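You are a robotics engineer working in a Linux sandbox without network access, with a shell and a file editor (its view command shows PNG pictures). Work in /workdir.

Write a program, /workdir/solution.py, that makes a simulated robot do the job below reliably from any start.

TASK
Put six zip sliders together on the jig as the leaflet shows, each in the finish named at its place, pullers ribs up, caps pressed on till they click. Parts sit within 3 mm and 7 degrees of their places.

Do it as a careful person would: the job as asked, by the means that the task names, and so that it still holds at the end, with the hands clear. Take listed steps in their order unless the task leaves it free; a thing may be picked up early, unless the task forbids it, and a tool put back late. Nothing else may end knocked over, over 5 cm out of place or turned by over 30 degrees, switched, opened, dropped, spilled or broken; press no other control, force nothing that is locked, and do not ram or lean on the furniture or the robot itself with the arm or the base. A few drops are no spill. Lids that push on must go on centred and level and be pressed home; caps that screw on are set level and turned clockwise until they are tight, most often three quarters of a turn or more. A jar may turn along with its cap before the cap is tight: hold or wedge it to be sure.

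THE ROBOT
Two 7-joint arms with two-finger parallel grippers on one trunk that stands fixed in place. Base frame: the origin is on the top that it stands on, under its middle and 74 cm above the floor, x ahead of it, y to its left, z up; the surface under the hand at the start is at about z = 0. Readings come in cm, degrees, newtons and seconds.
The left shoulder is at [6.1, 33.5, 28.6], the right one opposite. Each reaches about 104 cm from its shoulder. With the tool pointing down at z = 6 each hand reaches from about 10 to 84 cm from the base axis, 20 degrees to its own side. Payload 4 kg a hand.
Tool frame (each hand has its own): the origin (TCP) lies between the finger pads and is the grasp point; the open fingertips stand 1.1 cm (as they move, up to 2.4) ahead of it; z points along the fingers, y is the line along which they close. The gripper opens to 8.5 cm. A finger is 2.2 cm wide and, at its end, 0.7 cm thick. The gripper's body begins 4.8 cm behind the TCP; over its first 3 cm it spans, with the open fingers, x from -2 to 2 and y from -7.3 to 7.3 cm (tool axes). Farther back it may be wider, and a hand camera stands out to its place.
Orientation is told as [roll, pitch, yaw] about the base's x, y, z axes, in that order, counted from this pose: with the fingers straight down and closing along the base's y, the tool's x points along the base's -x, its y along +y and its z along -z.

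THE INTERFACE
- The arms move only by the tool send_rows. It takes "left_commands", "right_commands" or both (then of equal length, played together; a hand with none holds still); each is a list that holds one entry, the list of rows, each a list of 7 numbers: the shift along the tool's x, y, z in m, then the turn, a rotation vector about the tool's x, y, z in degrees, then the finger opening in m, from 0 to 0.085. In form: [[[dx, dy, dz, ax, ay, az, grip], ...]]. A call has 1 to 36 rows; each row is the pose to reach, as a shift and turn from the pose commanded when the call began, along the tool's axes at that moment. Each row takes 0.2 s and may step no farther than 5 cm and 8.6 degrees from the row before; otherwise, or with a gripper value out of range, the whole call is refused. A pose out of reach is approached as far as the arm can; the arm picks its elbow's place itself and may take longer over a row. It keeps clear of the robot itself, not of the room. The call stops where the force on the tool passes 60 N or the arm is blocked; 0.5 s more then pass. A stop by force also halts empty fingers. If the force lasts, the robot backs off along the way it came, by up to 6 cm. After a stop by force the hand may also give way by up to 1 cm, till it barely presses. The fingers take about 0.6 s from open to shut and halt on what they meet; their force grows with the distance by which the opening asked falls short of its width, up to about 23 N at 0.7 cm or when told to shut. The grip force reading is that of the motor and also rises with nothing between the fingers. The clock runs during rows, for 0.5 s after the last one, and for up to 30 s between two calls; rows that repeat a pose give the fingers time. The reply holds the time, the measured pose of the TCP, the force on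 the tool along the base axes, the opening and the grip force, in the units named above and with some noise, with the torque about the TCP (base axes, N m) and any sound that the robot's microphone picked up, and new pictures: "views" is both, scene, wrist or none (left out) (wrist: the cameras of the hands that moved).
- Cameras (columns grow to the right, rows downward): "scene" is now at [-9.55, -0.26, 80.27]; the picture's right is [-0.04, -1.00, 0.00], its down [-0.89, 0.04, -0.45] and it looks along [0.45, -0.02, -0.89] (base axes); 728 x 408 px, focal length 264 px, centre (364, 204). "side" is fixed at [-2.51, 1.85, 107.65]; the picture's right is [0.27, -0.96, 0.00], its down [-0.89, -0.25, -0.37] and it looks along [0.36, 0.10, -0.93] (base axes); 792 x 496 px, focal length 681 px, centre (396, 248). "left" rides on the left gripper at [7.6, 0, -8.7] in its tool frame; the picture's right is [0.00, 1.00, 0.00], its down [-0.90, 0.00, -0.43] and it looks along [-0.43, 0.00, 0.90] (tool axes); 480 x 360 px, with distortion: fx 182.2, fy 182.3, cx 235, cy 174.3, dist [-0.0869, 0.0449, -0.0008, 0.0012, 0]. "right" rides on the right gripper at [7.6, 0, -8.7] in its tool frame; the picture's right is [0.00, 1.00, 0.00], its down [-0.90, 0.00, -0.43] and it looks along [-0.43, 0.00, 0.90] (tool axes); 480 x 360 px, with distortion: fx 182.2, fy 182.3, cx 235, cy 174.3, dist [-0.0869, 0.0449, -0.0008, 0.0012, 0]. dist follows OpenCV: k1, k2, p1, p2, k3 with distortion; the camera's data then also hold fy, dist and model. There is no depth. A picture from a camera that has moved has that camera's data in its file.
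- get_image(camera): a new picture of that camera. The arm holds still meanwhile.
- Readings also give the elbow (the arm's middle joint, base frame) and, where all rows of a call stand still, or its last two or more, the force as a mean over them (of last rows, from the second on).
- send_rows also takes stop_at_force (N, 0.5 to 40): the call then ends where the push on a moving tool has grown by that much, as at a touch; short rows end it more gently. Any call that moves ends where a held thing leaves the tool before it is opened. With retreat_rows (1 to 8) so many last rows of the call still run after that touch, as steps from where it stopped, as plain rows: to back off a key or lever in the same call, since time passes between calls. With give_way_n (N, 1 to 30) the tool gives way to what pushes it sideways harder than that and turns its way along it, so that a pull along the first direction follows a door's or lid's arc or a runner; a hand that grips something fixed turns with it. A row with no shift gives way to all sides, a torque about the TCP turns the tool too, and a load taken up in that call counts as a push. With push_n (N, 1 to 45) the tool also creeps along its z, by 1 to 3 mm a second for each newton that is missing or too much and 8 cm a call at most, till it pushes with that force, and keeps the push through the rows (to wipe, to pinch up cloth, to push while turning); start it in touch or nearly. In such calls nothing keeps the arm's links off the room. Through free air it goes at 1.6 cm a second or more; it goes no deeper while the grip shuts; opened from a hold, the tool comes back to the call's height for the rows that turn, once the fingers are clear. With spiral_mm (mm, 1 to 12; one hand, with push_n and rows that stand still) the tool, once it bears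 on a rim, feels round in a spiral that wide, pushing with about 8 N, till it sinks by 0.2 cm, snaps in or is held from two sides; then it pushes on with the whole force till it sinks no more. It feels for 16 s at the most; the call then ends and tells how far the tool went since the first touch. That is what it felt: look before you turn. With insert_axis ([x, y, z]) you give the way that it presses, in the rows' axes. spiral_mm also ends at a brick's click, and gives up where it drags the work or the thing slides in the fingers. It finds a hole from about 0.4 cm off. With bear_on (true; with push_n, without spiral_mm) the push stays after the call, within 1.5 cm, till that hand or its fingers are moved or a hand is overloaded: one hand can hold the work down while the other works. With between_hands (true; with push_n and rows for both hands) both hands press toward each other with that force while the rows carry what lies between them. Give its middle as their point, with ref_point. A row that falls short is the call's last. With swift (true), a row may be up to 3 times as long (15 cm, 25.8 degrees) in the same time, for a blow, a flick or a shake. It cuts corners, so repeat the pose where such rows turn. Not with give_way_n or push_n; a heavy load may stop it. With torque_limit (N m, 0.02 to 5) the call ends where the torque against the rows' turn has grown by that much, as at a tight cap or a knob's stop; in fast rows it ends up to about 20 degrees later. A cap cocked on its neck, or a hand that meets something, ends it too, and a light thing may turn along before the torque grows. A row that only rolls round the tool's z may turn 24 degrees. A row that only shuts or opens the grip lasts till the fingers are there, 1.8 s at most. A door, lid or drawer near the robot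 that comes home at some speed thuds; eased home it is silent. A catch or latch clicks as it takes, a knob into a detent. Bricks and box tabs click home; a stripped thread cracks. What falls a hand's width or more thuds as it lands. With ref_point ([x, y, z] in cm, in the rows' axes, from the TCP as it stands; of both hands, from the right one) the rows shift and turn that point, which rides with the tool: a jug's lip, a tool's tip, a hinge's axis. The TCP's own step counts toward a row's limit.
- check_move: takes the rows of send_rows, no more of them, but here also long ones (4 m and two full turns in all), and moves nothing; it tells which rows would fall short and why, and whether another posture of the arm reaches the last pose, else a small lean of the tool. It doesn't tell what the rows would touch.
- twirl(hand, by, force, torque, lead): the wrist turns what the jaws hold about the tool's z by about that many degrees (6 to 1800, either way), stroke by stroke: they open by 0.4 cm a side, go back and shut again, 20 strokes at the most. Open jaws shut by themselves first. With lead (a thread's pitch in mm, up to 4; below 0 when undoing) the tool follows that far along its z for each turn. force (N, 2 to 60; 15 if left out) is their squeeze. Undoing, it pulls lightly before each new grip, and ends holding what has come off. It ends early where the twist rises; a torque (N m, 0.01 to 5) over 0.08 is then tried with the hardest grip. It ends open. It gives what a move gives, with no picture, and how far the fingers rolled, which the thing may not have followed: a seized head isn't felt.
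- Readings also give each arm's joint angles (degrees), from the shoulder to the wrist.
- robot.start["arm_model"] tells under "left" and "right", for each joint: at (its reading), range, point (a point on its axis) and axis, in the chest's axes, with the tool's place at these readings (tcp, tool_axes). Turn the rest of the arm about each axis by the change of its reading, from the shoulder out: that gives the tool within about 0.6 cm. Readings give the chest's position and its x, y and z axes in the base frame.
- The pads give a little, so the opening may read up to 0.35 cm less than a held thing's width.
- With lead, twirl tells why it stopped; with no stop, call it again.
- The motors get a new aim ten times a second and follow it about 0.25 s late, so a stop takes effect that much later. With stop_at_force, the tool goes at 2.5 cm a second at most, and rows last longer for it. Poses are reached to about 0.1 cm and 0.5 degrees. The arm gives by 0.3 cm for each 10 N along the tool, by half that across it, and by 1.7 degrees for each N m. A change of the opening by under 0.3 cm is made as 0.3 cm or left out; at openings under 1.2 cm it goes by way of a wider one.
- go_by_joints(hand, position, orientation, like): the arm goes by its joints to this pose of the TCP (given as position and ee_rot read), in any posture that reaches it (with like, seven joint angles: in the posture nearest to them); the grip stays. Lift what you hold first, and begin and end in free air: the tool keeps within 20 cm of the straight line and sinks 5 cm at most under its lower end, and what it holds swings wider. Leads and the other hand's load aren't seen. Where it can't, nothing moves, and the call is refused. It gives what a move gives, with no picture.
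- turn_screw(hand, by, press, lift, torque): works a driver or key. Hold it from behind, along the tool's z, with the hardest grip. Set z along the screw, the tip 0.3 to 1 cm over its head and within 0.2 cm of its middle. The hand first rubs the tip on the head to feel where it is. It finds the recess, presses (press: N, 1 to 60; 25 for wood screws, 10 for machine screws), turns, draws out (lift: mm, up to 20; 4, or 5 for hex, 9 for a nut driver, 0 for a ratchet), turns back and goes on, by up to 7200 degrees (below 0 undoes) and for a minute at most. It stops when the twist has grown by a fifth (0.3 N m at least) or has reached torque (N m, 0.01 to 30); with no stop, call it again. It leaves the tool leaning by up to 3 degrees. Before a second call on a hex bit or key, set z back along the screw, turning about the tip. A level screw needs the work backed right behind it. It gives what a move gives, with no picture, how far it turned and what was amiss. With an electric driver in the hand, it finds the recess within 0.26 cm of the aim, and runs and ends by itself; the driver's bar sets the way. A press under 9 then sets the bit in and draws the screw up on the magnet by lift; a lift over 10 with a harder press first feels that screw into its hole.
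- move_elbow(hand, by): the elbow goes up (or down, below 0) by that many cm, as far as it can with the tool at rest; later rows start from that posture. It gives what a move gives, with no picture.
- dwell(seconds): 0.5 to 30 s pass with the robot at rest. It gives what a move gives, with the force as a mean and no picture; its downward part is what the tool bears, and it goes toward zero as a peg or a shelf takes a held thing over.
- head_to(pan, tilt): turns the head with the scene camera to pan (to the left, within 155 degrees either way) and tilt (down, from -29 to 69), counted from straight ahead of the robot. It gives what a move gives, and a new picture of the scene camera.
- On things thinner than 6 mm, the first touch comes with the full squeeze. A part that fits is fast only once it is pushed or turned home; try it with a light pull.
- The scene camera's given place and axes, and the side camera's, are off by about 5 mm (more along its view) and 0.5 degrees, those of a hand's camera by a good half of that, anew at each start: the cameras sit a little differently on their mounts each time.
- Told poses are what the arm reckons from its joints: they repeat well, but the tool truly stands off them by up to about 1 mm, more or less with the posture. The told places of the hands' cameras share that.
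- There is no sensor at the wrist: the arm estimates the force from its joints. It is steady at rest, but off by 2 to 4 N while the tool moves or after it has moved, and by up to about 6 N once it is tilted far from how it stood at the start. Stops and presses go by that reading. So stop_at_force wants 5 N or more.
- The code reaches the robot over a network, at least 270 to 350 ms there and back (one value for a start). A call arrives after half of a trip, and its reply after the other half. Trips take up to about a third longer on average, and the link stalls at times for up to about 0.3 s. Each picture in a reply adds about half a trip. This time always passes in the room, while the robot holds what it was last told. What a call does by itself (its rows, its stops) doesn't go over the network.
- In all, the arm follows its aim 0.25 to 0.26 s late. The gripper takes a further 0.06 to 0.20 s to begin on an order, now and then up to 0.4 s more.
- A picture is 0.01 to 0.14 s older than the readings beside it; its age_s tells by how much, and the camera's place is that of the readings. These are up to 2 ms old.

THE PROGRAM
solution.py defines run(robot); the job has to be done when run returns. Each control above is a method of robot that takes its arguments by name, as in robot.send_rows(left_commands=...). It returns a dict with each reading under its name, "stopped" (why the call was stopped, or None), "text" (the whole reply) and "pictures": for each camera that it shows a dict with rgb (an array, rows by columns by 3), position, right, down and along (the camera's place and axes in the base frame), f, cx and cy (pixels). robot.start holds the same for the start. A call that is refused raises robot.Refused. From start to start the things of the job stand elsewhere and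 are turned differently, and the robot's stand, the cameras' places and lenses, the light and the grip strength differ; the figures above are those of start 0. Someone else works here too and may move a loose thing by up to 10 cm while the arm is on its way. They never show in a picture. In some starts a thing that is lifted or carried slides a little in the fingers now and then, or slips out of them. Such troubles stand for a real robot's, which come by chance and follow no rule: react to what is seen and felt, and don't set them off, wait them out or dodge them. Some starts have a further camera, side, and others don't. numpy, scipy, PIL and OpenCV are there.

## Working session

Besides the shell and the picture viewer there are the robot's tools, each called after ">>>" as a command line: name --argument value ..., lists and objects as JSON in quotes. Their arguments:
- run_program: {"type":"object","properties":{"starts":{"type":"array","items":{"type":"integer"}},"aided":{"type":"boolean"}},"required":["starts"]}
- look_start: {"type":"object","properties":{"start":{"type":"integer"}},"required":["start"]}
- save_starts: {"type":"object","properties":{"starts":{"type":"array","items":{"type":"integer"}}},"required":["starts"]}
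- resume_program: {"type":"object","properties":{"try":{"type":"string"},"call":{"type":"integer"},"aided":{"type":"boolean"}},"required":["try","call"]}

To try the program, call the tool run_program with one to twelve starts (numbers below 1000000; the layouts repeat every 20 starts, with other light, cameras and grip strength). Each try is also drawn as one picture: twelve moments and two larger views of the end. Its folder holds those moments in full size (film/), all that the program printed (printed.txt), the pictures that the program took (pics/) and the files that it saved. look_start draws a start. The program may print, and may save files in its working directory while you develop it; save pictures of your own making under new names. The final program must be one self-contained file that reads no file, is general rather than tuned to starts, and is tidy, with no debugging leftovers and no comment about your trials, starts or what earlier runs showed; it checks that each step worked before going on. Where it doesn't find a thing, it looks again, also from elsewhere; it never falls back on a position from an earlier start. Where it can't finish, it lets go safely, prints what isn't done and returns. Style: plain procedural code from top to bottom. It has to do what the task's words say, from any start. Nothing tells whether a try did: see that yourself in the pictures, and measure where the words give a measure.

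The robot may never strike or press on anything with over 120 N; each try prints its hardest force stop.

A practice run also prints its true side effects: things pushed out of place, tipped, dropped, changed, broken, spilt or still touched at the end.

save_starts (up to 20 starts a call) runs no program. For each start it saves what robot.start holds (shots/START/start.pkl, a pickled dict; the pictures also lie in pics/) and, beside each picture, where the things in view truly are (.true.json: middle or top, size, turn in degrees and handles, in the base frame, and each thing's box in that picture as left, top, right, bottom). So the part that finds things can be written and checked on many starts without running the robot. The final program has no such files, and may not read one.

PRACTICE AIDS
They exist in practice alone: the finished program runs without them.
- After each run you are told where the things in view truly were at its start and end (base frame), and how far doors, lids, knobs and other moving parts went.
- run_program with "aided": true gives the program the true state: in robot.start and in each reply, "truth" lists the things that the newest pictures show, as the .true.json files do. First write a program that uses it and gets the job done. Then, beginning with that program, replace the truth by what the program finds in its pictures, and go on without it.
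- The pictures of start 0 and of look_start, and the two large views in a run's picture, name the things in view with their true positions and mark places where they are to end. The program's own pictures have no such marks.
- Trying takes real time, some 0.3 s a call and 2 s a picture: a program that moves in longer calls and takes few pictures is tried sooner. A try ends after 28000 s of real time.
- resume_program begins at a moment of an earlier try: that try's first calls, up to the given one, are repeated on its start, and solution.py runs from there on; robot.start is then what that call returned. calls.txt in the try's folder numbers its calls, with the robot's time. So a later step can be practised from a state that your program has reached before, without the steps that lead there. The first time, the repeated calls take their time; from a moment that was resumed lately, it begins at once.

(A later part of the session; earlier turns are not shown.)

>>> run_program --starts '[120,121,124,125,126,129,132,135,136,139]' --aided true

```text
start 120: the program ran to its end; ended at 1177 s after 461 calls; force stops 0; side effects: none; picture: runs/028_start120/film.png
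truly, at the start (base frame, cm): gold slider body middle [51.5, 31.7, 1.3], turned 59.0 degrees; gold slider puller middle [44.5, 11.2, 1.9], turned -93.0 degrees; black slider body middle [31.9, 42.3, 0.8], turned 123.0 degrees; black slider puller middle [44.5, -9.6, 1.9], turned -92.0 degrees; silver slider body middle [45.3, 35.2, 1.7], turned -96.0 degrees; silver slider puller middle [44.5, 16.6, 1.9], turned -88.0 degrees; black slider body middle [44.9, 27.1, 1.7], turned -39.0 degrees; black slider puller middle [44.5, 6.2, 1.9], turned -89.0 degrees; silver slider body middle [22.2, 34.7, 1.7], turned 118.0 degrees; silver slider puller middle [44.5, -4.1, 1.9], turned -87.0 degrees; gold slider body middle [39.6, 41.1, 0.8], turned -130.0 degrees; gold slider puller middle [44.5, 0.9, 1.9], turned -91.0 degrees; gold slider cap middle [43.6, -21.4, 1.3], turned -47.0 degrees; black slider cap middle [25.3, -28.1, 1.3], turned -160.0 degrees; silver slider cap middle [41.8, -30.6, 0.4], turned 96.0 degrees; black slider cap middle [39.8, -22.0, 1.3], turned -3.0 degrees
truly, at the end (base frame, cm): gold slider body middle [30.9, -10.5, 2.7], turned -90.0 degrees; gold slider puller middle [33.7, 17.5, 3.2], turned -90.0 degrees; black slider body middle [31.0, 0.7, 2.7], turned -90.0 degrees; black slider puller middle [33.7, 0.7, 3.2], turned -90.0 degrees; silver slider body middle [31.1, 6.3, 2.7], turned -90.0 degrees; silver slider puller middle [33.7, 6.3, 3.2], turned -89.0 degrees; black slider body middle [31.1, 11.9, 2.7], turned -90.0 degrees; black slider puller middle [33.7, 11.9, 3.2], turned -90.0 degrees; silver slider body middle [31.0, -4.9, 2.7], turned -90.0 degrees; silver slider puller middle [33.6, -4.9, 3.2], turned -90.0 degrees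; gold slider body middle [31.0, 17.5, 2.7], turned -90.0 degrees; gold slider puller middle [33.6, -10.5, 3.2], turned -90.0 degrees; gold slider cap middle [30.8, 17.5, 3.4], turned -90.0 degrees; black slider cap middle [30.8, 0.7, 3.4], turned 90.0 degrees; silver slider cap middle [30.8, -4.9, 3.4], turned 90.0 degrees; black slider cap middle [30.8, 11.9, 3.4], turned -90.0 degrees
] y110 t0 left w0.9 o2.5 cost 3.6 lean 0 FIT
  elbow left [8.2, 41.7, -57.3, 118.3, 48.8, 47.9, 85.1] [33.39, 29.9, 60.4]
  !! call 384 left [30.78, 6.31, 8.68] aim [30.8, 6.3, 8.7] None ['left hand out of reach, approached as far as the arm can: row 1']
  elbow now [39.1, 27.9, -10.4, 119.3, 8.5, 33.5, 124.8] [21.61, 21.09, 65.79]
  check 0.05 [0.7]
  shut c388 [25.32, -28.09, 3.53] F [1.3, -1.9, 1.2] w 0.92 
  set (0, 0) 0.10 c395 [30.77, 0.71, 5.73] F [0.8, -1.5, 2.9] w 0.92 
  press 0.30: 0.14 c400 [30.76, 0.65, 6.35] F [-0.4, -0.6, 9.8] w 0.0 
  !! call 401 ['heard: snap']
  press 0.70: -0.00 c401 [30.74, 0.68, 6.21] F [-1.8, 1.7, 17.1] w 0.0 SNAP
PLAN t1036 c402 4 silver cap [41.8, -30.52, 0.4] y-175 t0 right w2.1 o3.7 cost 16.4 lean 0 stop [27.11, -7.67, 2.34] y-30 t0
  check 0.04 [0.61]
  shut c408 [41.87, -31.17, 2.59] F [2.4, 0.1, 1.0] w 2.12 
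  put down c412 [27.44, -7.14, 4.47] F [2.5, 0.2, 1.2] w 2.12 
  again p150 [27.1, -7.7] silver cap [27.1, -7.67, 2.29] y150 t0 flat s3.1 tr1.7 [0.54, 0.66, 0.57] [-0.0, 0.4] T[s [0.0, -0.03, 0.01] y-29 t0]
PLAN t1075 c417 4 silver cap [27.1, -7.67, 2.29] y150 t0 right w0.9 o2.5 cost 1.1 lean 0 FIT
  holder [ 0.09  0.08 -0.  ] [0.37 0.44 0.43]
  seat p153 body [-0.01, -0.09, -0.0] [-0.0, -0.0, 0.1] s4.7 [0.88, 0.5, 0.75] T[s [0.05, -0.01, -0.0] y0 t0]
  seat p153 puller [-0.06, -0.06, -0.0] [-0.5, 0.9, -1.5] s11.5 [0.74, 0.71, 0.63] T[s [-0.01, 0.0, 0.06] y-1 t0]
  check 0.01 [0.53]
  shut c424 [27.13, -7.64, 4.48] F [2.1, 0.5, -0.5] w 0.92 
  set (0, 0) 0.10 c431 [30.79, -4.9, 5.7] F [2.3, 0.6, 0.1] w 0.92 
  press 0.30: 0.13 c436 [30.82, -4.84, 6.34] F [0.5, -0.7, 9.9] w 0.0 
  !! call 437 ['heard: snap']
  press 0.70: 0.01 c437 [30.84, -4.82, 6.22] F [-1.1, -3.3, 17.9] w 0.0 SNAP
PLAN t1121 c438 5 gold cap [46.08, -27.73, 1.3] y-177 t0 right w0.9 o2.5 cost 2.7 lean 0 FIT
  holder [0.07 0.03 0.  ] [0.35 0.41 0.36]
  seat p157 body [0.0, -0.0, 0.0] [0.0, -0.0, 1.4] s5.7 [0.68, 0.75, 0.56] T[g [0.07, -0.05, -0.0] y0 t0]
  seat p157 puller [0.05, -0.03, -0.0] [0.1, 2.5, 0.2] s11.2 [0.74, 0.69, 0.71] T[g [-0.01, -0.01, 0.06] y0 t0]
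  check 0.02 [0.79]
  shut c445 [46.12, -27.74, 3.55] F [1.4, 0.4, 0.9] w 0.92 
  set (0, 0) 0.20 c452 [30.72, -10.42, 5.85] F [3.2, -0.4, 5.1] w 0.92 
  press 0.30: 0.11 c457 [30.77, -10.42, 6.32] F [2.3, -1.0, 10.9] w 0.0 
  !! call 458 ['heard: snap']
  press 0.70: -0.00 c458 [30.76, -10.47, 6.21] F [-0.1, -3.5, 19.7] w 0.0 SNAP
END t 1169.1 calls 459 pictures 159 cpu 55 MB 341

start 121: the program ran to its end; ended at 1434 s after 555 calls; force stops 0; side effects: none; picture: runs/028_start121/film.png
truly, at the start (base frame, cm): gold slider body middle [18.6, 29.1, 1.7], turned 82.0 degrees; gold slider puller middle [39.5, 6.2, 1.9], turned -93.0 degrees; black slider body middle [29.0, 37.6, 0.8], turned -144.0 degrees; black slider puller middle [39.5, -14.6, 1.9], turned -92.0 degrees; silver slider body middle [22.3, 22.4, 1.7], turned -179.0 degrees; silver slider puller middle [39.5, 11.6, 1.9], turned -88.0 degrees; black slider body middle [38.4, 32.2, 1.5], turned 118.0 degrees; black slider puller middle [39.5, 1.2, 1.9], turned -89.0 degrees; silver slider body middle [26.6, 22.7, 1.7], turned 177.0 degrees; silver slider puller middle [39.5, -9.1, 1.9], turned -87.0 degrees; gold slider body middle [31.8, 28.5, 1.7], turned -105.0 degrees; gold slider puller middle [39.5, -4.1, 1.9], turned -91.0 degrees; gold slider cap middle [37.0, -24.1, 1.3], turned -83.0 degrees; black slider cap middle [15.0, -34.5, 0.4], turned -22.0 degrees; silver slider cap middle [30.1, -32.0, 1.3], turned 73.0 degrees; black slider cap middle [29.5, -24.1, 1.3], turned -79.0 degrees
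truly, at the end (base frame, cm): gold slider body middle [26.1, -15.5, 2.7], turned -90.0 degrees; gold slider puller middle [28.7, 12.6, 3.2], turned -90.0 degrees; black slider body middle [26.1, 6.9, 2.7], turned -90.0 degrees; black slider puller middle [28.7, -4.3, 3.2], turned -89.0 degrees; silver slider body middle [26.1, 1.3, 2.7], turned -90.0 degrees; silver slider puller middle [28.7, 1.4, 3.2], turned -91.0 degrees; black slider body middle [26.0, -4.3, 2.7], turned -89.0 degrees; black slider puller middle [28.6, 7.0, 3.2], turned -90.0 degrees; silver slider body middle [26.0, -9.9, 2.7], turned -89.0 degrees; silver slider puller middle [28.7, -9.9, 3.2], turned -90.0 degrees; gold slider body middle [26.0, 12.5, 2.7], turned -91.0 degrees; gold slider puller middle [28.7, -15.5, 3.2], turned -90.0 degrees; gold slider cap middle [25.8, -15.5, 3.4], turned 90.0 degrees; black slider cap middle [25.8, -4.3, 3.4], turned -89.0 degrees; silver slider cap middle [25.8, -9.9, 3.4], turned 90.0 degrees; black slider cap middle [25.8, 6.9, 3.4], turned -90.0 degrees
 [-0.0, -0.0, 1.2] s3.8 [0.6, 0.45, 0.68] T[s [-0.05, 0.05, 0.0] y1 t0]
  seat p181 puller [-0.02, -0.03, 0.02] [-0.1, 0.3, -0.5] s9.1 [0.69, 0.7, 0.58] T[s [0.05, 0.06, 0.04] y0 t0]
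  check 0.09 [0.58]
  shut c466 [22.21, -10.02, 4.52] F [2.8, 0.3, 0.1] w 0.93 
  set (0, 0) 0.44 c472 [25.81, -9.91, 6.05] F [0.3, -0.8, 10.6] w 0.93 
  press 0.30: 0.11 c477 [25.84, -9.96, 6.32] F [1.4, -1.9, 10.8] w 0.0 
  !! call 478 ['heard: snap']
  press 0.70: 0.00 c478 [25.84, -9.94, 6.21] F [-1.2, -3.0, 19.7] w 0.0 SNAP
PLAN t1259 c479 5 gold cap [36.93, -24.1, 1.3] y-176 t0 left w0.9 o2.5 cost 2.7 lean 0 FIT
  check 0.11 [0.73]
  shut c484 [36.95, -24.16, 3.51] F [-1.1, -3.7, 0.5] w 0.93 
  set (0, 0) 0.42 c491 [25.77, -15.53, 6.03] F [-1.0, -0.5, 7.7] w 0.93 
  press 0.30: 0.12 c496 [25.87, -15.54, 6.33] F [-1.0, -0.6, 8.2] w 0.0 
  !! call 497 ['heard: snap']
  press 0.70: -0.01 c497 [25.89, -15.52, 6.2] F [-1.1, 1.4, 14.0] w 0.0 SNAP
PLAN t1301 c498 3 black cap [14.91, -34.51, 0.4] y69 t0 right w2.1 o2.7 cost 32.7 lean 40 stop [22.19, -1.54, 2.78] y-180 t10
  check 0.17 [0.53]
  shut c504 [15.21, -34.56, 2.64] F [1.6, 0.1, 1.3] w 2.07 
  !! call 506 right [19.26, -15.27, 5.93] aim [21.3, -5.9, 6.7] stopped in row 16 (right hand): the held thing left the tool; the comm []
lost black cap [18.9, -18.4, 3.8]
  examine p190 [18.5, -19.2] black cap [17.96, -19.34, 1.29] y140 t0 flat s2.0 tr1.3 [0.58, 0.39, 0.63] [0.0, -1.1] T[b [0.04, -0.06, 0.01] y138 t0]
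PLAN t1351 c516 3 black cap [17.96, -19.34, 1.29] y140 t0 left w2.1 o3.7 cost 9.0 lean 0 stop [22.19, -1.54, 2.34] y-180 t0
  check 0.12 [0.71]
  shut c520 [17.98, -19.33, 3.48] F [0.4, -1.9, 0.5] w 2.11 
  put down c523 [22.18, -1.57, 4.56] F [-1.5, 0.4, 1.2] w 2.11 
  again p194 [22.2, -1.6] black cap [22.27, -1.61, 2.3] y179 t0 flat s2.4 tr1.6 [0.63, 0.58, 0.59] [0.0, -0.8] T[b [-0.07, 0.01, -0.0] y-180 t0]
PLAN t1380 c528 3 black cap [22.27, -1.61, 2.3] y179 t0 left w0.9 o2.5 cost 1.8 lean 0 FIT
  check 0.09 [0.74]
  shut c532 [22.3, -1.66, 4.52] F [-1.3, -0.7, 1.1] w 0.93 
  set (0, 0) 0.55 c539 [25.87, -4.32, 6.17] F [-3.0, 0.4, 11.2] w 0.93 
  set (0.2, 0) 0.55 c543 [25.98, -4.27, 6.17] F [-2.7, 0.0, 10.8] w 0.93 
  set (-0.2, 0) 0.13 c547 [25.58, -4.34, 5.75] F [0.5, -1.7, 3.7] w 0.93 
  press 0.30: 0.08 c552 [25.84, -4.32, 6.29] F [-2.1, -0.9, 9.4] w 0.0 
  !! call 553 ['heard: snap']
  press 0.70: 0.00 c553 [25.86, -4.29, 6.21] F [-2.1, 0.9, 14.7] w 0.0 SNAP
END t 1430.0 calls 554 pictures 196 cpu 88 MB 342

start 124: the program ran to its end; ended at 1353 s after 531 calls; force stops 0; side effects: none; picture: runs/028_start124/film.png
truly, at the start (base frame, cm): gold slider body middle [47.6, 20.4, 1.7], turned 35.0 degrees; gold slider puller middle [44.5, 1.2, 1.9], turned -93.0 degrees; black slider body middle [25.9, 23.7, 1.7], turned -9.0 degrees; black slider puller middle [44.5, -19.6, 1.9], turned -92.0 degrees; silver slider body middle [46.7, 25.1, 1.7], turned 95.0 degrees; silver slider puller middle [44.5, 6.6, 1.9], turned -88.0 degrees; black slider body middle [41.2, 19.3, 1.7], turned 12.0 degrees; black slider puller middle [44.5, -3.9, 1.9], turned -89.0 degrees; silver slider body middle [28.9, 16.4, 1.7], turned -27.0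 degrees; silver slider puller middle [44.5, -14.2, 1.9], turned -87.0 degrees; gold slider body middle [36.9, 32.6, 0.8], turned -67.0 degrees; gold slider puller middle [44.5, -9.1, 1.9], turned -91.0 degrees; gold slider cap middle [45.1, -31.8, 1.3], turned -110.0 degrees; black slider cap middle [23.7, -33.6, 1.3], turned -14.0 degrees; silver slider cap middle [38.4, -35.6, 1.3], turned -145.0 degrees; black slider cap middle [34.5, -29.1, 1.3], turned -79.0 degrees
truly, at the end (base frame, cm): gold slider body middle [31.0, -20.5, 2.7], turned -90.0 degrees; gold slider puller middle [33.6, 7.5, 3.2], turned -90.0 degrees; black slider body middle [31.1, -9.3, 2.7], turned -90.0 degrees; black slider puller middle [33.7, -9.4, 3.2], turned -89.0 degrees; silver slider body middle [31.0, -3.7, 2.7], turned -89.0 degrees; silver slider puller middle [33.7, -3.7, 3.2], turned -90.0 degrees; black slider body middle [31.1, 1.9, 2.7], turned -90.0 degrees; black slider puller middle [33.8, 1.9, 3.2], turned -90.0 degrees; silver slider body middle [31.0, -14.9, 2.7], turned -90.0 degrees; silver slider puller middle [33.7, -14.9, 3.2], turned -90.0 degrees; gold slider body middle [31.1, 7.5, 2.7], turned -90.0 degrees; gold slider puller middle [33.7, -20.5, 3.2], turned -90.0 degrees; gold slider cap middle [30.8, -20.5, 3.4], turned -91.0 degrees; black slider cap middle [30.8, -9.3, 3.4], turned 89.0 degrees; silver slider cap middle [30.8, -3.7, 3.4], turned 91.0 degrees; black slider cap middle [30.8, 1.9, 3.4], turned -90.0 degrees
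4 [0.66]
  shut c446 [27.18, -6.41, 4.52] F [0.6, 1.3, 0.3] w 0.93 
  set (0, 0) 0.12 c452 [30.95, -9.35, 5.74] F [-2.0, -0.3, 2.4] w 0.93 
  press 0.30: 0.11 c457 [30.89, -9.37, 6.32] F [-1.3, 2.1, 11.0] w 0.0 
  !! call 458 ['heard: snap']
  press 0.70: 0.01 c458 [30.87, -9.38, 6.22] F [-2.1, 0.8, 18.6] w 0.0 SNAP
PLAN t1188 c459 4 silver cap [20.74, -22.77, 0.93] y154 t41 left w0.9 o2.5 cost 16.9 lean 11 stop [27.17, -14.95, 2.54] y-180 t12
  check 0.04 [0.65]
  shut c465 [20.25, -22.82, 3.45] F [-1.0, 1.7, 3.1] w 0.96 
  put down c468 [28.02, -15.01, 4.92] F [-2.5, 1.7, 2.9] w 0.96 
  again p191 [27.2, -15.0] silver cap [27.32, -15.0, 2.27] y178 t0 flat s3.5 tr2.0 [0.59, 0.63, 0.62] [-0.0, 0.3] 
PLAN t1222 c473 4 silver cap [27.32, -15.0, 2.27] y178 t0 left w0.9 o2.5 cost 1.8 lean 0 FIT
  check 0.06 [0.7]
  shut c478 [27.31, -15.09, 4.51] F [-2.1, 1.6, 2.8] w 0.93 
  set (0, 0) 0.12 c485 [30.86, -14.84, 5.76] F [-0.5, -0.1, 3.0] w 0.93 
  !! call 487 ['heard: snap']
  press 0.30: 0.12 c490 [30.88, -14.88, 6.33] F [-2.0, 4.4, 12.5] w 0.0 
  press 0.70: 0.10 c491 [30.88, -14.89, 6.31] F [-2.1, 6.5, 19.4] w 0.0 
  press 0.95: 0.10 c492 [30.89, -14.9, 6.31] F [-2.8, 7.8, 23.2] w 0.0 
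  press 1.20: 0.09 c493 [30.9, -14.91, 6.3] F [-3.5, 8.9, 26.8] w 0.0 
  press 1.50: 0.08 c494 [30.9, -14.92, 6.29] F [-4.4, 10.8, 32.1] w 0.0 
PLAN t1267 c495 5 gold cap [45.08, -31.85, 1.3] y159 t0 right w0.9 o2.5 cost 6.6 lean 0 stop [27.18, -17.75, 2.34] y-180 t0
  check 0.06 [0.68]
  shut c500 [45.08, -31.87, 3.52] F [-0.9, 0.2, 1.6] w 0.93 
  put down c505 [27.1, -17.75, 4.51] F [-1.2, 0.0, 0.2] w 0.93 
  again p196 [27.1, -17.8] gold cap [27.11, -17.74, 2.32] y-1 t0 flat s2.6 tr1.5 [0.79, 0.63, 0.62] [1.2, -0.3] T[g [-0.01, 0.04, -0.02] y0 t0]
PLAN t1309 c510 5 gold cap [27.11, -17.74, 2.32] y-1 t0 right w0.9 o2.5 cost 0.3 lean 0 FIT
  holder [ 0.03 -0.06 -0.  ] [0.35 0.38 0.31]
  seat p199 body [-0.04, 0.05, -0.0] [-0.0, -0.0, -1.6] s6.0 [0.7, 0.75, 0.55] T[g [-0.03, 0.05, -0.0] y0 t0]
  seat p199 puller [0.02, 0.05, -0.0] [-0.3, 2.4, 0.2] s10.8 [0.75, 0.69, 0.59] T[g [0.02, 0.01, 0.06] y0 t0]
  check 0.01 [0.69]
  shut c517 [27.14, -17.7, 4.56] F [0.5, 0.8, -0.6] w 0.93 
  set (0, 0) 0.15 c523 [30.83, -20.51, 5.79] F [-0.8, -0.2, 4.1] w 0.93 
  press 0.30: 0.11 c528 [30.89, -20.52, 6.32] F [-1.8, 2.2, 8.9] w 0.0 
  !! call 529 ['heard: snap']
  press 0.70: -0.01 c529 [30.89, -20.51, 6.2] F [-2.7, 1.2, 16.5] w 0.0 SNAP
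END t 1350.2 calls 530 pictures 201 cpu 80 MB 387

start 125: the program ran to its end; ended at 1452 s after 552 calls; force stops 0; side effects: none; picture: runs/028_start125/film.png
truly, at the start (base frame, cm): gold slider body middle [18.9, 29.2, 1.7], turned -162.0 degrees; gold slider puller middle [39.5, 16.2, 1.9], turned -93.0 degrees; black slider body middle [26.7, 46.9, 0.8], turned 1.0 degrees; black slider puller middle [39.5, -4.6, 1.9], turned -92.0 degrees; silver slider body middle [18.9, 43.1, 0.8], turned -73.0 degrees; silver slider puller middle [39.5, 21.6, 1.9], turned -88.0 degrees; black slider body middle [37.0, 31.1, 1.7], turned -92.0 degrees; black slider puller middle [39.5, 11.1, 1.9], turned -89.0 degrees; silver slider body middle [42.5, 38.3, 1.7], turned 4.0 degrees; silver slider puller middle [39.5, 0.8, 1.9], turned -87.0 degrees; gold slider body middle [34.4, 45.6, 0.8], turned 47.0 degrees; gold slider puller middle [39.5, 5.9, 1.9], turned -91.0 degrees; gold slider cap middle [32.6, -14.5, 1.3], turned 128.0 degrees; black slider cap middle [14.9, -24.9, 0.5], turned 14.0 degrees; silver slider cap middle [29.5, -20.3, 1.3], turned -93.0 degrees; black slider cap middle [26.9, -15.5, 1.3], turned 52.0 degrees
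truly, at the end (base frame, cm): gold slider body middle [26.0, 22.5, 2.7], turned -90.0 degrees; gold slider puller middle [28.7, 22.5, 3.2], turned -90.0 degrees; black slider body middle [26.1, 5.7, 2.7], turned -90.0 degrees; black slider puller middle [28.8, 5.8, 3.2], turned -90.0 degrees; silver slider body middle [26.0, 0.1, 2.7], turned -90.0 degrees; silver slider puller middle [28.7, 0.1, 3.2], turned -90.0 degrees; black slider body middle [26.0, 16.9, 2.7], turned -90.0 degrees; black slider puller middle [28.7, 16.9, 3.2], turned -90.0 degrees; silver slider body middle [25.9, 11.3, 2.7], turned -90.0 degrees; silver slider puller middle [28.6, 11.3, 3.2], turned -90.0 degrees; gold slider body middle [26.1, -5.5, 2.7], turned -90.0 degrees; gold slider puller middle [28.7, -5.4, 3.2], turned -91.0 degrees; gold slider cap middle [25.8, 22.5, 3.4], turned 90.0 degrees; black slider cap middle [25.8, 5.7, 3.4], turned 90.0 degrees; silver slider cap middle [25.7, 11.3, 3.4], turned -90.0 degrees; black slider cap middle [25.7, 16.9, 3.4], turned -90.0 degrees
, -1.0, 8.5] w 0.91 
  press 0.30: 0.13 c476 [25.83, 0.25, 6.34] F [-0.9, -2.5, 7.6] w 0.0 
  !! call 477 ['heard: snap']
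  press 0.70: 0.01 c477 [25.82, 0.24, 6.22] F [-1.1, -4.6, 15.3] w 0.0 SNAP
PLAN t1268 c478 5 gold cap [35.41, -20.98, 1.3] y125 t0 right w0.9 o2.5 cost 1.2 lean 0 FIT
  holder [ 0.06 -0.07 -0.  ] [0.45 0.43 0.37]
  seat p182 body [-0.01, 0.05, -0.0] [0.0, -0.0, -0.4] s5.9 [0.91, 0.59, 0.81] T[g [-0.07, 0.0, 0.0] y0 t0]
  seat p182 puller [0.08, 0.12, -0.0] [-2.7, 1.6, -0.8] s9.3 [0.65, 0.66, 0.69] T[g [0.02, 0.0, 0.06] y-1 t0]
  check 0.06 [0.79]
  shut c485 [35.41, -20.91, 3.57] F [-0.7, -1.9, -0.9] w 0.91 
  set (0, 0) 0.12 c492 [25.89, -5.44, 5.79] F [-1.9, -3.2, 3.3] w 0.91 
  press 0.30: 0.10 c497 [25.81, -5.45, 6.31] F [-1.7, -2.2, 12.2] w 0.0 
  !! call 498 ['heard: snap']
  press 0.70: -0.01 c498 [25.78, -5.46, 6.2] F [-2.7, -3.5, 17.9] w 0.0 SNAP
PLAN t1316 c499 3 black cap [14.94, -24.88, 0.4] y109 t90 left w2.1 o3.7 cost 42.4 lean 0 stop [22.15, 5.71, 2.54] y60 t60
  check 0.04 [0.73]
  shut c505 [14.58, -24.93, 2.62] F [0.2, -2.9, 0.1] w 2.07 
  put down c509 [22.83, 5.31, 4.58] F [0.3, -1.6, 1.2] w 2.07 
  again p187 [22.1, 5.7] black cap [21.89, 5.85, 2.33] y59 t90 LEAN s3.2 tr1.4 [0.52, 0.32, 0.54] [-0.0, -0.9] T[b [0.01, -0.05, 0.07] y65 t90]
PLAN t1356 c515 3 black cap [21.89, 5.85, 2.33] y59 t90 right w2.1 o3.7 cost 22.8 lean 10 stop [22.13, 19.71, 2.69] y0 t25
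  check 0.05 [0.63]
  shut c521 [21.07, 6.49, 4.59] F [0.4, -1.2, -0.3] w 2.13 
  put down c524 [22.2, 18.2, 4.54] F [0.1, 1.9, -1.1] w 2.13 
  again p191 [22.2, 19.8] black cap [22.27, 19.45, 2.3] y-1 t0 flat s2.7 tr1.7 [0.64, 0.47, 0.63] [-0.0, -0.9] T[b [0.03, -0.05, 0.0] y179 t0]
PLAN t1401 c530 3 black cap [22.27, 19.45, 2.3] y-1 t0 right w0.9 o2.5 cost 0.7 lean 0 FIT
  holder [ 0.08 -0.07 -0.  ] [0.43 0.57 0.44]
  seat p194 body [0.0, 0.11, -0.0] [0.0, -0.0, 0.1] s4.2 [0.75, 0.61, 0.55] T[b [0.02, -0.05, 0.0] y0 t0]
  seat p194 puller [0.09, 0.1, -0.0] [0.4, 0.9, 1.3] s7.2 [0.57, 0.57, 0.55] T[b [-0.0, 0.01, 0.06] y0 t0]
  check 0.02 [0.68]
  shut c537 [22.23, 19.51, 4.5] F [-0.1, -1.1, -1.5] w 0.91 
  set (0, 0) 0.12 c543 [25.83, 5.75, 5.72] F [-1.0, -3.0, 1.9] w 0.91 
  press 0.30: 0.14 c548 [25.87, 5.86, 6.35] F [-2.5, -2.2, 7.9] w 0.0 
  !! call 549 ['heard: snap']
  press 0.70: 0.02 c549 [25.84, 5.84, 6.23] F [-3.2, -3.9, 14.6] w 0.0 SNAP
END t 1444.8 calls 550 pictures 196 cpu 67 MB 348
  by joints right [24.5, 21.3, 58.0, 107.3, -20.1, 62.7, 21.0]

start 126: the program ran to its end; ended at 1348 s after 532 calls; force stops 0; side effects: none; picture: runs/028_start126/film.png
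truly, at the start (base frame, cm): gold slider body middle [20.2, 15.3, 1.5], turned -46.0 degrees; gold slider puller middle [44.5, 1.2, 1.9], turned -93.0 degrees; black slider body middle [31.3, 32.7, 0.8], turned 162.0 degrees; black slider puller middle [44.5, -19.6, 1.9], turned -92.0 degrees; silver slider body middle [40.6, 16.9, 1.7], turned -121.0 degrees; silver slider puller middle [44.5, 6.6, 1.9], turned -88.0 degrees; black slider body middle [46.3, 17.1, 1.7], turned 63.0 degrees; black slider puller middle [44.5, -3.9, 1.9], turned -89.0 degrees; silver slider body middle [23.7, 24.4, 1.7], turned -116.0 degrees; silver slider puller middle [44.5, -14.2, 1.9], turned -87.0 degrees; gold slider body middle [31.2, 26.2, 1.7], turned 111.0 degrees; gold slider puller middle [44.5, -9.1, 1.9], turned -91.0 degrees; gold slider cap middle [42.0, -29.1, 1.3], turned -83.0 degrees; black slider cap middle [16.4, -37.0, 0.4], turned -113.0 degrees; silver slider cap middle [33.8, -40.7, 0.4], turned -114.0 degrees; black slider cap middle [33.1, -26.5, 1.3], turned -136.0 degrees
truly, at the end (base frame, cm): gold slider body middle [31.0, -20.5, 2.7], turned -89.0 degrees; gold slider puller middle [33.7, 7.5, 3.2], turned -89.0 degrees; black slider body middle [31.0, -9.3, 2.7], turned -90.0 degrees; black slider puller middle [33.7, -9.2, 3.2], turned -90.0 degrees; silver slider body middle [31.0, -3.7, 2.7], turned -90.0 degrees; silver slider puller middle [33.6, -3.7, 3.2], turned -91.0 degrees; black slider body middle [31.1, 1.9, 2.7], turned -90.0 degrees; black slider puller middle [33.7, 1.8, 3.2], turned -89.0 degrees; silver slider body middle [31.0, -14.9, 2.7], turned -90.0 degrees; silver slider puller middle [33.7, -14.8, 3.2], turned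 -90.0 degrees; gold slider body middle [31.1, 7.5, 2.7], turned -91.0 degrees; gold slider puller middle [33.7, -20.5, 3.2], turned -89.0 degrees; gold slider cap middle [30.8, 7.5, 3.4], turned -91.0 degrees; black slider cap middle [30.7, -9.3, 3.4], turned -90.0 degrees; silver slider cap middle [30.8, -14.9, 3.4], turned -90.0 degrees; black slider cap middle [30.8, 1.9, 3.4], turned 91.0 degrees
 [-2.3, -0.3, 2.5] w 2.11 
  put down c455 [27.68, -11.24, 4.52] F [-1.3, 3.5, 2.3] w 2.11 
  again p189 [27.2, -12.0] silver cap [27.24, -12.03, 2.31] y150 t0 flat s3.2 tr1.8 [0.72, 0.48, 0.54] [0.0, 0.4] T[s [-0.04, -0.07, -0.01] y151 t0]
PLAN t1194 c460 4 silver cap [27.24, -12.03, 2.31] y150 t0 right w0.9 o2.5 cost 1.2 lean 0 FIT
  holder [ 0.04 -0.01  0.  ] [0.33 0.44 0.28]
  seat p192 body [-0.03, 0.08, -0.0] [0.0, -0.0, -0.1] s5.3 [0.74, 0.84, 0.62] T[s [0.02, -0.09, -0.0] y0 t0]
  seat p192 puller [0.04, 0.09, 0.01] [0.5, 1.3, 0.2] s9.2 [0.68, 0.65, 0.66] T[s [-0.05, -0.04, 0.05] y-1 t0]
  check 0.08 [0.57]
  shut c467 [27.19, -12.07, 4.5] F [-0.4, 0.0, 1.6] w 0.92 
  set (0, 0) 0.13 c474 [30.91, -14.85, 5.72] F [-0.6, 2.2, 2.4] w 0.92 
  press 0.30: 0.14 c479 [30.83, -14.74, 6.35] F [-2.4, -0.4, 13.3] w 0.0 
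  !! call 480 ['heard: snap']
  press 0.70: 0.01 c480 [30.79, -14.75, 6.22] F [-3.2, -1.7, 20.8] w 0.0 SNAP
PLAN t1239 c481 5 gold cap [37.4, -30.64, 1.3] y55 t0 right w0.9 o2.5 cost 1.1 lean 0 FIT
  holder [0.06 0.02 0.  ] [0.41 0.29 0.28]
  seat p196 body [-0.03, 0.07, 0.0] [0.0, 0.0, 2.1] s5.1 [0.73, 0.8, 0.62] T[g [-0.13, -0.1, -0.0] y1 t0]
  seat p196 puller [0.03, 0.04, 0.02] [-0.5, 2.4, 1.1] s9.6 [0.69, 0.65, 0.62] T[g [-0.09, -0.11, 0.04] y1 t0]
  check 0.06 [0.77]
  shut c488 [37.36, -30.72, 3.53] F [0.5, 1.9, 2.3] w 0.92 
  set (0, 0) 0.44 c494 [30.8, -20.43, 6.07] F [-1.0, 1.9, 14.1] w 0.92 
  press 0.30: 0.12 c499 [30.96, -20.39, 6.33] F [-0.8, 2.2, 12.4] w 0.0 
  !! call 500 ['heard: snap']
  press 0.70: 0.03 c500 [30.94, -20.37, 6.24] F [-4.6, 2.3, 22.0] w 0.0 SNAP
PLAN t1283 c501 3 black cap [16.55, -37.01, 0.4] y157 t0 right w0.9 o2.5 cost 20.8 lean 30 stop [27.21, -9.3, 2.34] y-180 t0
  check 0.03 [0.81]
  shut c505 [17.53, -37.44, 2.71] F [-2.2, 0.0, 2.5] w 0.92 
  put down c508 [28.2, -9.33, 4.64] F [0.2, 1.7, 2.5] w 0.92 
  again p201 [27.1, -9.3] black cap [27.05, -9.27, 2.3] y-0 t0 flat s2.4 tr1.6 [0.62, 0.53, 0.55] [0.0, -0.7] T[b [-0.05, -0.13, -0.0] y0 t0]
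PLAN t1314 c514 3 black cap [27.05, -9.27, 2.3] y-0 t0 right w0.9 o2.5 cost 0.2 lean 0 FIT
  check 0.06 [0.67]
  shut c518 [27.04, -9.23, 4.52] F [0.8, 2.0, 2.4] w 0.92 
  set (0, 0) 0.26 c524 [30.78, -9.15, 5.88] F [-0.5, -1.8, 6.2] w 0.92 
  press 0.30: 0.13 c529 [30.95, -9.12, 6.34] F [-1.6, 0.6, 15.0] w 0.0 
  !! call 530 ['heard: snap']
  press 0.70: 0.01 c530 [30.95, -9.14, 6.22] F [-3.3, -0.6, 22.1] w 0.0 SNAP
END t 1345.2 calls 531 pictures 203 cpu 71 MB 347

start 129: the program ran to its end; ended at 2084 s after 819 calls; force stops 0; side effects: none; picture: runs/028_start129/film.png
truly, at the start (base frame, cm): gold slider body middle [29.5, 21.1, 1.7], turned -78.0 degrees; gold slider puller middle [39.5, 6.2, 1.9], turned -93.0 degrees; black slider body middle [26.6, 37.3, 0.8], turned 172.0 degrees; black slider puller middle [39.5, -14.6, 1.9], turned -92.0 degrees; silver slider body middle [43.1, 22.2, 1.7], turned -168.0 degrees; silver slider puller middle [39.5, 11.6, 1.9], turned -88.0 degrees; black slider body middle [14.2, 18.1, 1.1], turned 88.0 degrees; black slider puller middle [39.5, 1.2, 1.9], turned -89.0 degrees; silver slider body middle [20.9, 20.3, 1.7], turned -132.0 degrees; silver slider puller middle [39.5, -9.1, 1.9], turned -87.0 degrees; gold slider body middle [30.0, 32.2, 1.5], turned -6.0 degrees; gold slider puller middle [39.5, -4.1, 1.9], turned -91.0 degrees; gold slider cap middle [37.0, -24.1, 1.3], turned -83.0 degrees; black slider cap middle [14.8, -30.6, 0.5], turned 26.0 degrees; silver slider cap middle [30.9, -26.2, 1.3], turned 15.0 degrees; black slider cap middle [26.0, -21.2, 1.3], turned -176.0 degrees
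truly, at the end (base frame, cm): gold slider body middle [26.1, 12.5, 2.7], turned -90.0 degrees; gold slider puller middle [28.7, 12.5, 3.2], turned -89.0 degrees; black slider body middle [26.1, 6.9, 2.7], turned -90.0 degrees; black slider puller middle [28.6, -4.3, 3.2], turned -89.0 degrees; silver slider body middle [26.1, -9.9, 2.7], turned -90.0 degrees; silver slider puller middle [28.6, 1.4, 3.2], turned -91.0 degrees; black slider body middle [26.1, -4.3, 2.7], turned -90.0 degrees; black slider puller middle [28.8, 7.0, 3.2], turned -91.0 degrees; silver slider body middle [26.0, 1.4, 2.7], turned -92.0 degrees; silver slider puller middle [28.7, -9.8, 3.2], turned -92.0 degrees; gold slider body middle [26.1, -15.5, 2.7], turned -90.0 degrees; gold slider puller middle [28.8, -15.4, 3.2], turned -90.0 degrees; gold slider cap middle [25.8, 12.5, 3.4], turned 91.0 degrees; black slider cap middle [25.9, -4.3, 3.4], turned 90.0 degrees; silver slider cap middle [25.9, -9.9, 3.4], turned 90.0 degrees; black slider cap middle [25.9, 6.9, 3.4], turned 90.0 degrees
t 2.6 lean 0 FIT
  holder [ 0.06  0.01 -0.  ] [0.32 0.36 0.39]
  seat p271 body [-0.0, -0.03, -0.0] [0.0, 0.0, -1.5] s5.7 [0.72, 0.58, 0.62] T[g [-0.02, -0.02, 0.0] y0 t0]
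  seat p271 puller [0.06, 0.01, 0.0] [-0.3, 2.0, -1.0] s9.9 [0.69, 0.71, 0.6] T[g [-0.01, 0.04, 0.06] y0 t0]
  check 0.1 [0.74]
  shut c755 [39.47, -33.34, 3.6] F [0.1, -0.2, 0.9] w 0.92 
  set (0, 0) 0.14 c762 [25.93, -15.51, 5.82] F [0.5, 0.7, 4.0] w 0.92 
  !! call 767 ['heard: snap']
  press 0.30: 0.01 c767 [25.9, -15.44, 6.22] F [1.4, -2.3, 12.7] w 0.0 SNAP
PLAN t1949 c768 3 black cap [14.91, -30.54, 0.4] y100 t90 right w2.1 o2.7 cost 57.2 lean 40 stop [22.19, -4.27, 2.41] y120 t100
  elbow right [-2.6, 32.3, -59.2, 135.8, 49.7, 37.1, 83.2] [28.01, -34.8, 64.41]
  !! call 769 right [25.84, -15.49, 8.7] aim [25.8, -15.5, 8.7] None ['right hand out of reach, approached as far as the arm can: row 1']
  elbow now [19.3, 21.6, -27.3, 136.4, 22.7, 25.9, 113.0] [20.6, -28.5, 67.82]
  check 0.26 [0.69]
  shut c774 [15.75, -30.41, 2.82] F [3.8, 0.5, 1.9] w 2.08 
  put down c777 [22.49, -4.08, 4.91] F [1.9, -0.3, 2.1] w 2.08 
  again p276 [22.1, -4.3] black cap [22.13, -4.28, 2.31] y120 t90 LEAN s3.7 tr2.0 [0.48, 0.6, 0.59] [0.0, -0.8] T[b [-0.03, -0.02, 0.09] y115 t90]
PLAN t1986 c782 3 black cap [22.13, -4.28, 2.31] y120 t90 left w2.1 o3.7 cost 24.5 lean 10 stop [22.19, -7.07, 2.47] y150 t24
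  check 0.18 [0.7]
  shut c788 [21.28, -4.83, 4.52] F [-0.5, -0.6, 0.5] w 2.08 
  put down c791 [22.97, -5.68, 4.27] F [1.2, -0.8, 1.0] w 2.08 
  elbow left [-13.2, 70.8, -58.2, 125.3, -8.9, 10.8, 107.7] [44.3, 42.88, 42.99]
  !! call 795 left [24.08, -3.9, 7.43] aim [24.0, -3.9, 7.4] None ['left hand out of reach, approached as far as the arm can: row 1']
  elbow now [15.9, 50.5, -12.7, 126.3, -79.6, 47.0, 173.4] [37.3, 24.69, 55.5]
  again p280 [22.2, -7.1] black cap [22.44, -6.75, 2.31] y150 t0 flat s2.9 tr1.9 [0.67, 0.48, 0.7] [0.1, -1.0] T[b [-0.14, -0.05, -0.01] y-30 t0]
PLAN t2034 c798 3 black cap [22.44, -6.75, 2.31] y150 t0 left w0.9 o2.0 cost 2.4 lean 0 FIT
  check 0.06 [0.69]
  shut c802 [22.39, -6.83, 4.52] F [-1.3, -0.7, 1.2] w 0.92 
  set (0, 0) 0.46 c809 [25.94, -4.22, 6.07] F [-0.8, -0.8, 8.9] w 0.92 
  press 0.30: 0.16 c814 [25.95, -4.29, 6.37] F [-1.9, 0.7, 11.6] w 0.0 
  !! call 815 ['heard: snap']
  press 0.70: 0.04 c815 [25.95, -4.27, 6.25] F [-3.0, 2.8, 15.9] w 0.0 SNAP
END t 2072.1 calls 816 pictures 282 cpu 117 MB 386
  by joints left [30.3, 25.5, 68.7, 107.1, -26.2, 65.5, 27.7]

start 132: the program ran to its end; ended at 1230 s after 464 calls; force stops 0; side effects: none; picture: runs/028_start132/film.png
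truly, at the start (base frame, cm): gold slider body middle [19.7, 5.1, 1.4], turned -125.0 degrees; gold slider puller middle [44.5, 11.2, 1.9], turned -93.0 degrees; black slider body middle [29.3, 41.9, 0.8], turned 116.0 degrees; black slider puller middle [44.5, -9.6, 1.9], turned -92.0 degrees; silver slider body middle [46.3, 30.1, 1.7], turned 10.0 degrees; silver slider puller middle [44.5, 16.6, 1.9], turned -88.0 degrees; black slider body middle [27.4, 26.0, 1.7], turned 117.0 degrees; black slider puller middle [44.5, 6.2, 1.9], turned -89.0 degrees; silver slider body middle [19.7, 12.3, 0.8], turned -171.0 degrees; silver slider puller middle [44.5, -4.1, 1.9], turned -87.0 degrees; gold slider body middle [35.0, 42.4, 0.8], turned 115.0 degrees; gold slider puller middle [44.5, 0.9, 1.9], turned -91.0 degrees; gold slider cap middle [40.8, -20.7, 1.3], turned -156.0 degrees; black slider cap middle [30.0, -26.8, 1.3], turned -153.0 degrees; silver slider cap middle [34.7, -30.6, 0.4], turned -6.0 degrees; black slider cap middle [35.9, -21.5, 1.3], turned -65.0 degrees
truly, at the end (base frame, cm): gold slider body middle [31.1, 17.6, 2.7], turned -90.0 degrees; gold slider puller middle [33.7, 17.5, 3.2], turned -90.0 degrees; black slider body middle [31.0, 0.7, 2.7], turned -90.0 degrees; black slider puller middle [33.7, 0.8, 3.2], turned -90.0 degrees; silver slider body middle [31.1, 6.3, 2.7], turned -90.0 degrees; silver slider puller middle [33.7, 6.4, 3.2], turned -90.0 degrees; black slider body middle [31.1, 11.9, 2.7], turned -90.0 degrees; black slider puller middle [33.7, 11.9, 3.2], turned -90.0 degrees; silver slider body middle [31.1, -4.9, 2.7], turned -90.0 degrees; silver slider puller middle [33.7, -4.9, 3.2], turned -90.0 degrees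; gold slider body middle [31.0, -10.5, 2.7], turned -90.0 degrees; gold slider puller middle [33.7, -10.5, 3.2], turned -90.0 degrees; gold slider cap middle [30.8, 17.6, 3.4], turned 90.0 degrees; black slider cap middle [30.7, 0.7, 3.4], turned 91.0 degrees; silver slider cap middle [30.8, -4.9, 3.4], turned -91.0 degrees; black slider cap middle [30.8, 11.9, 3.4], turned -90.0 degrees
st 2.8 lean 0 FIT
  holder [-0.01 -0.03  0.  ] [0.43 0.5  0.45]
  seat p154 body [-0.02, 0.04, 0.0] [0.0, -0.0, 0.1] s4.7 [0.48, 0.68, 0.55] T[b [0.09, -0.04, -0.0] y0 t0]
  seat p154 puller [0.08, 0.07, 0.02] [-0.9, 0.4, 0.5] s8.3 [0.66, 0.58, 0.6] T[b [-0.01, 0.0, 0.04] y0 t0]
  check 0.09 [0.77]
  shut c394 [30.06, -26.85, 3.45] F [1.0, -0.1, 2.8] w 0.92 
  set (0, 0) 0.13 c401 [30.65, 0.73, 5.69] F [0.3, -0.4, 4.3] w 0.92 
  press 0.30: 0.10 c406 [30.82, 0.76, 6.31] F [0.1, -0.7, 10.4] w 0.0 
  !! call 407 ['heard: snap']
  press 0.70: 0.01 c407 [30.86, 0.74, 6.22] F [-0.5, -2.7, 18.2] w 0.0 SNAP
PLAN t1101 c408 4 silver cap [34.69, -30.61, 0.4] y84 t0 right w0.9 o2.5 cost 10.3 lean 0 stop [27.19, -4.87, 2.34] y0 t0
  check 0.02 [0.68]
  shut c412 [34.73, -31.15, 2.54] F [-0.6, -0.5, 0.5] w 0.92 
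  put down c416 [26.61, -4.88, 4.59] F [0.9, -1.1, 1.4] w 0.92 
  again p159 [27.1, -4.9] silver cap [27.14, -4.9, 2.3] y-0 t0 flat s3.8 tr2.1 [0.81, 0.62, 0.67] [0.0, 0.4] T[s [0.06, -0.0, 0.0] y-1 t0]
PLAN t1133 c421 4 silver cap [27.14, -4.9, 2.3] y-0 t0 right w0.9 o2.5 cost 0.3 lean 0 FIT
  holder [-0.01 -0.03 -0.  ] [0.44 0.48 0.43]
  seat p162 body [-0.03, 0.06, 0.0] [-0.0, -0.0, -0.5] s5.1 [0.49, 0.64, 0.79] T[s [0.1, -0.06, -0.0] y-1 t0]
  seat p162 puller [0.06, 0.03, 0.0] [-0.7, 0.2, 0.5] s10.6 [0.75, 0.66, 0.73] T[s [0.01, -0.06, 0.06] y0 t0]
  check 0.03 [0.62]
  shut c428 [27.15, -4.91, 4.5] F [1.1, 0.6, 1.0] w 0.92 
  set (0, 0) 0.13 c434 [30.77, -4.85, 5.74] F [2.0, 0.8, 2.1] w 0.92 
  press 0.30: 0.09 c439 [30.78, -4.78, 6.3] F [-1.1, -0.8, 11.7] w 0.0 
  !! call 440 ['heard: snap']
  press 0.70: -0.01 c440 [30.78, -4.8, 6.2] F [-2.7, -1.5, 20.7] w 0.0 SNAP
PLAN t1174 c441 5 gold cap [38.98, -28.21, 1.31] y105 t0 right w0.9 o2.5 cost 1.0 lean 0 FIT
  holder [0.01 0.   0.  ] [0.29 0.35 0.38]
  seat p166 body [-0.04, 0.07, 0.0] [0.0, -0.0, 2.6] s6.2 [0.5, 0.72, 0.69] T[g [-0.02, -0.1, -0.0] y1 t0]
  seat p166 puller [0.12, -0.0, 0.01] [-1.1, 1.3, 0.7] s9.8 [0.75, 0.76, 0.69] T[g [0.04, -0.06, 0.05] y0 t0]
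  check 0.04 [0.74]
  shut c448 [39.01, -28.26, 3.53] F [1.5, -0.8, 1.1] w 0.92 
  set (0, 0) 0.11 c455 [30.75, -10.41, 5.73] F [0.6, -0.6, 4.3] w 0.92 
  press 0.30: 0.11 c460 [30.77, -10.36, 6.32] F [-0.5, -2.0, 12.9] w 0.0 
  !! call 461 ['heard: snap']
  press 0.70: -0.02 c461 [30.76, -10.39, 6.19] F [-2.5, -3.2, 21.6] w 0.0 SNAP
END t 1222.5 calls 462 pictures 168 cpu 73 MB 347
  by joints right [30.9, 26.0, 69.8, 107.1, -26.8, 66.0, 28.6]

start 135: the program ran to its end; ended at 1239 s after 478 calls; force stops 0; side effects: none; picture: runs/028_start135/film.png
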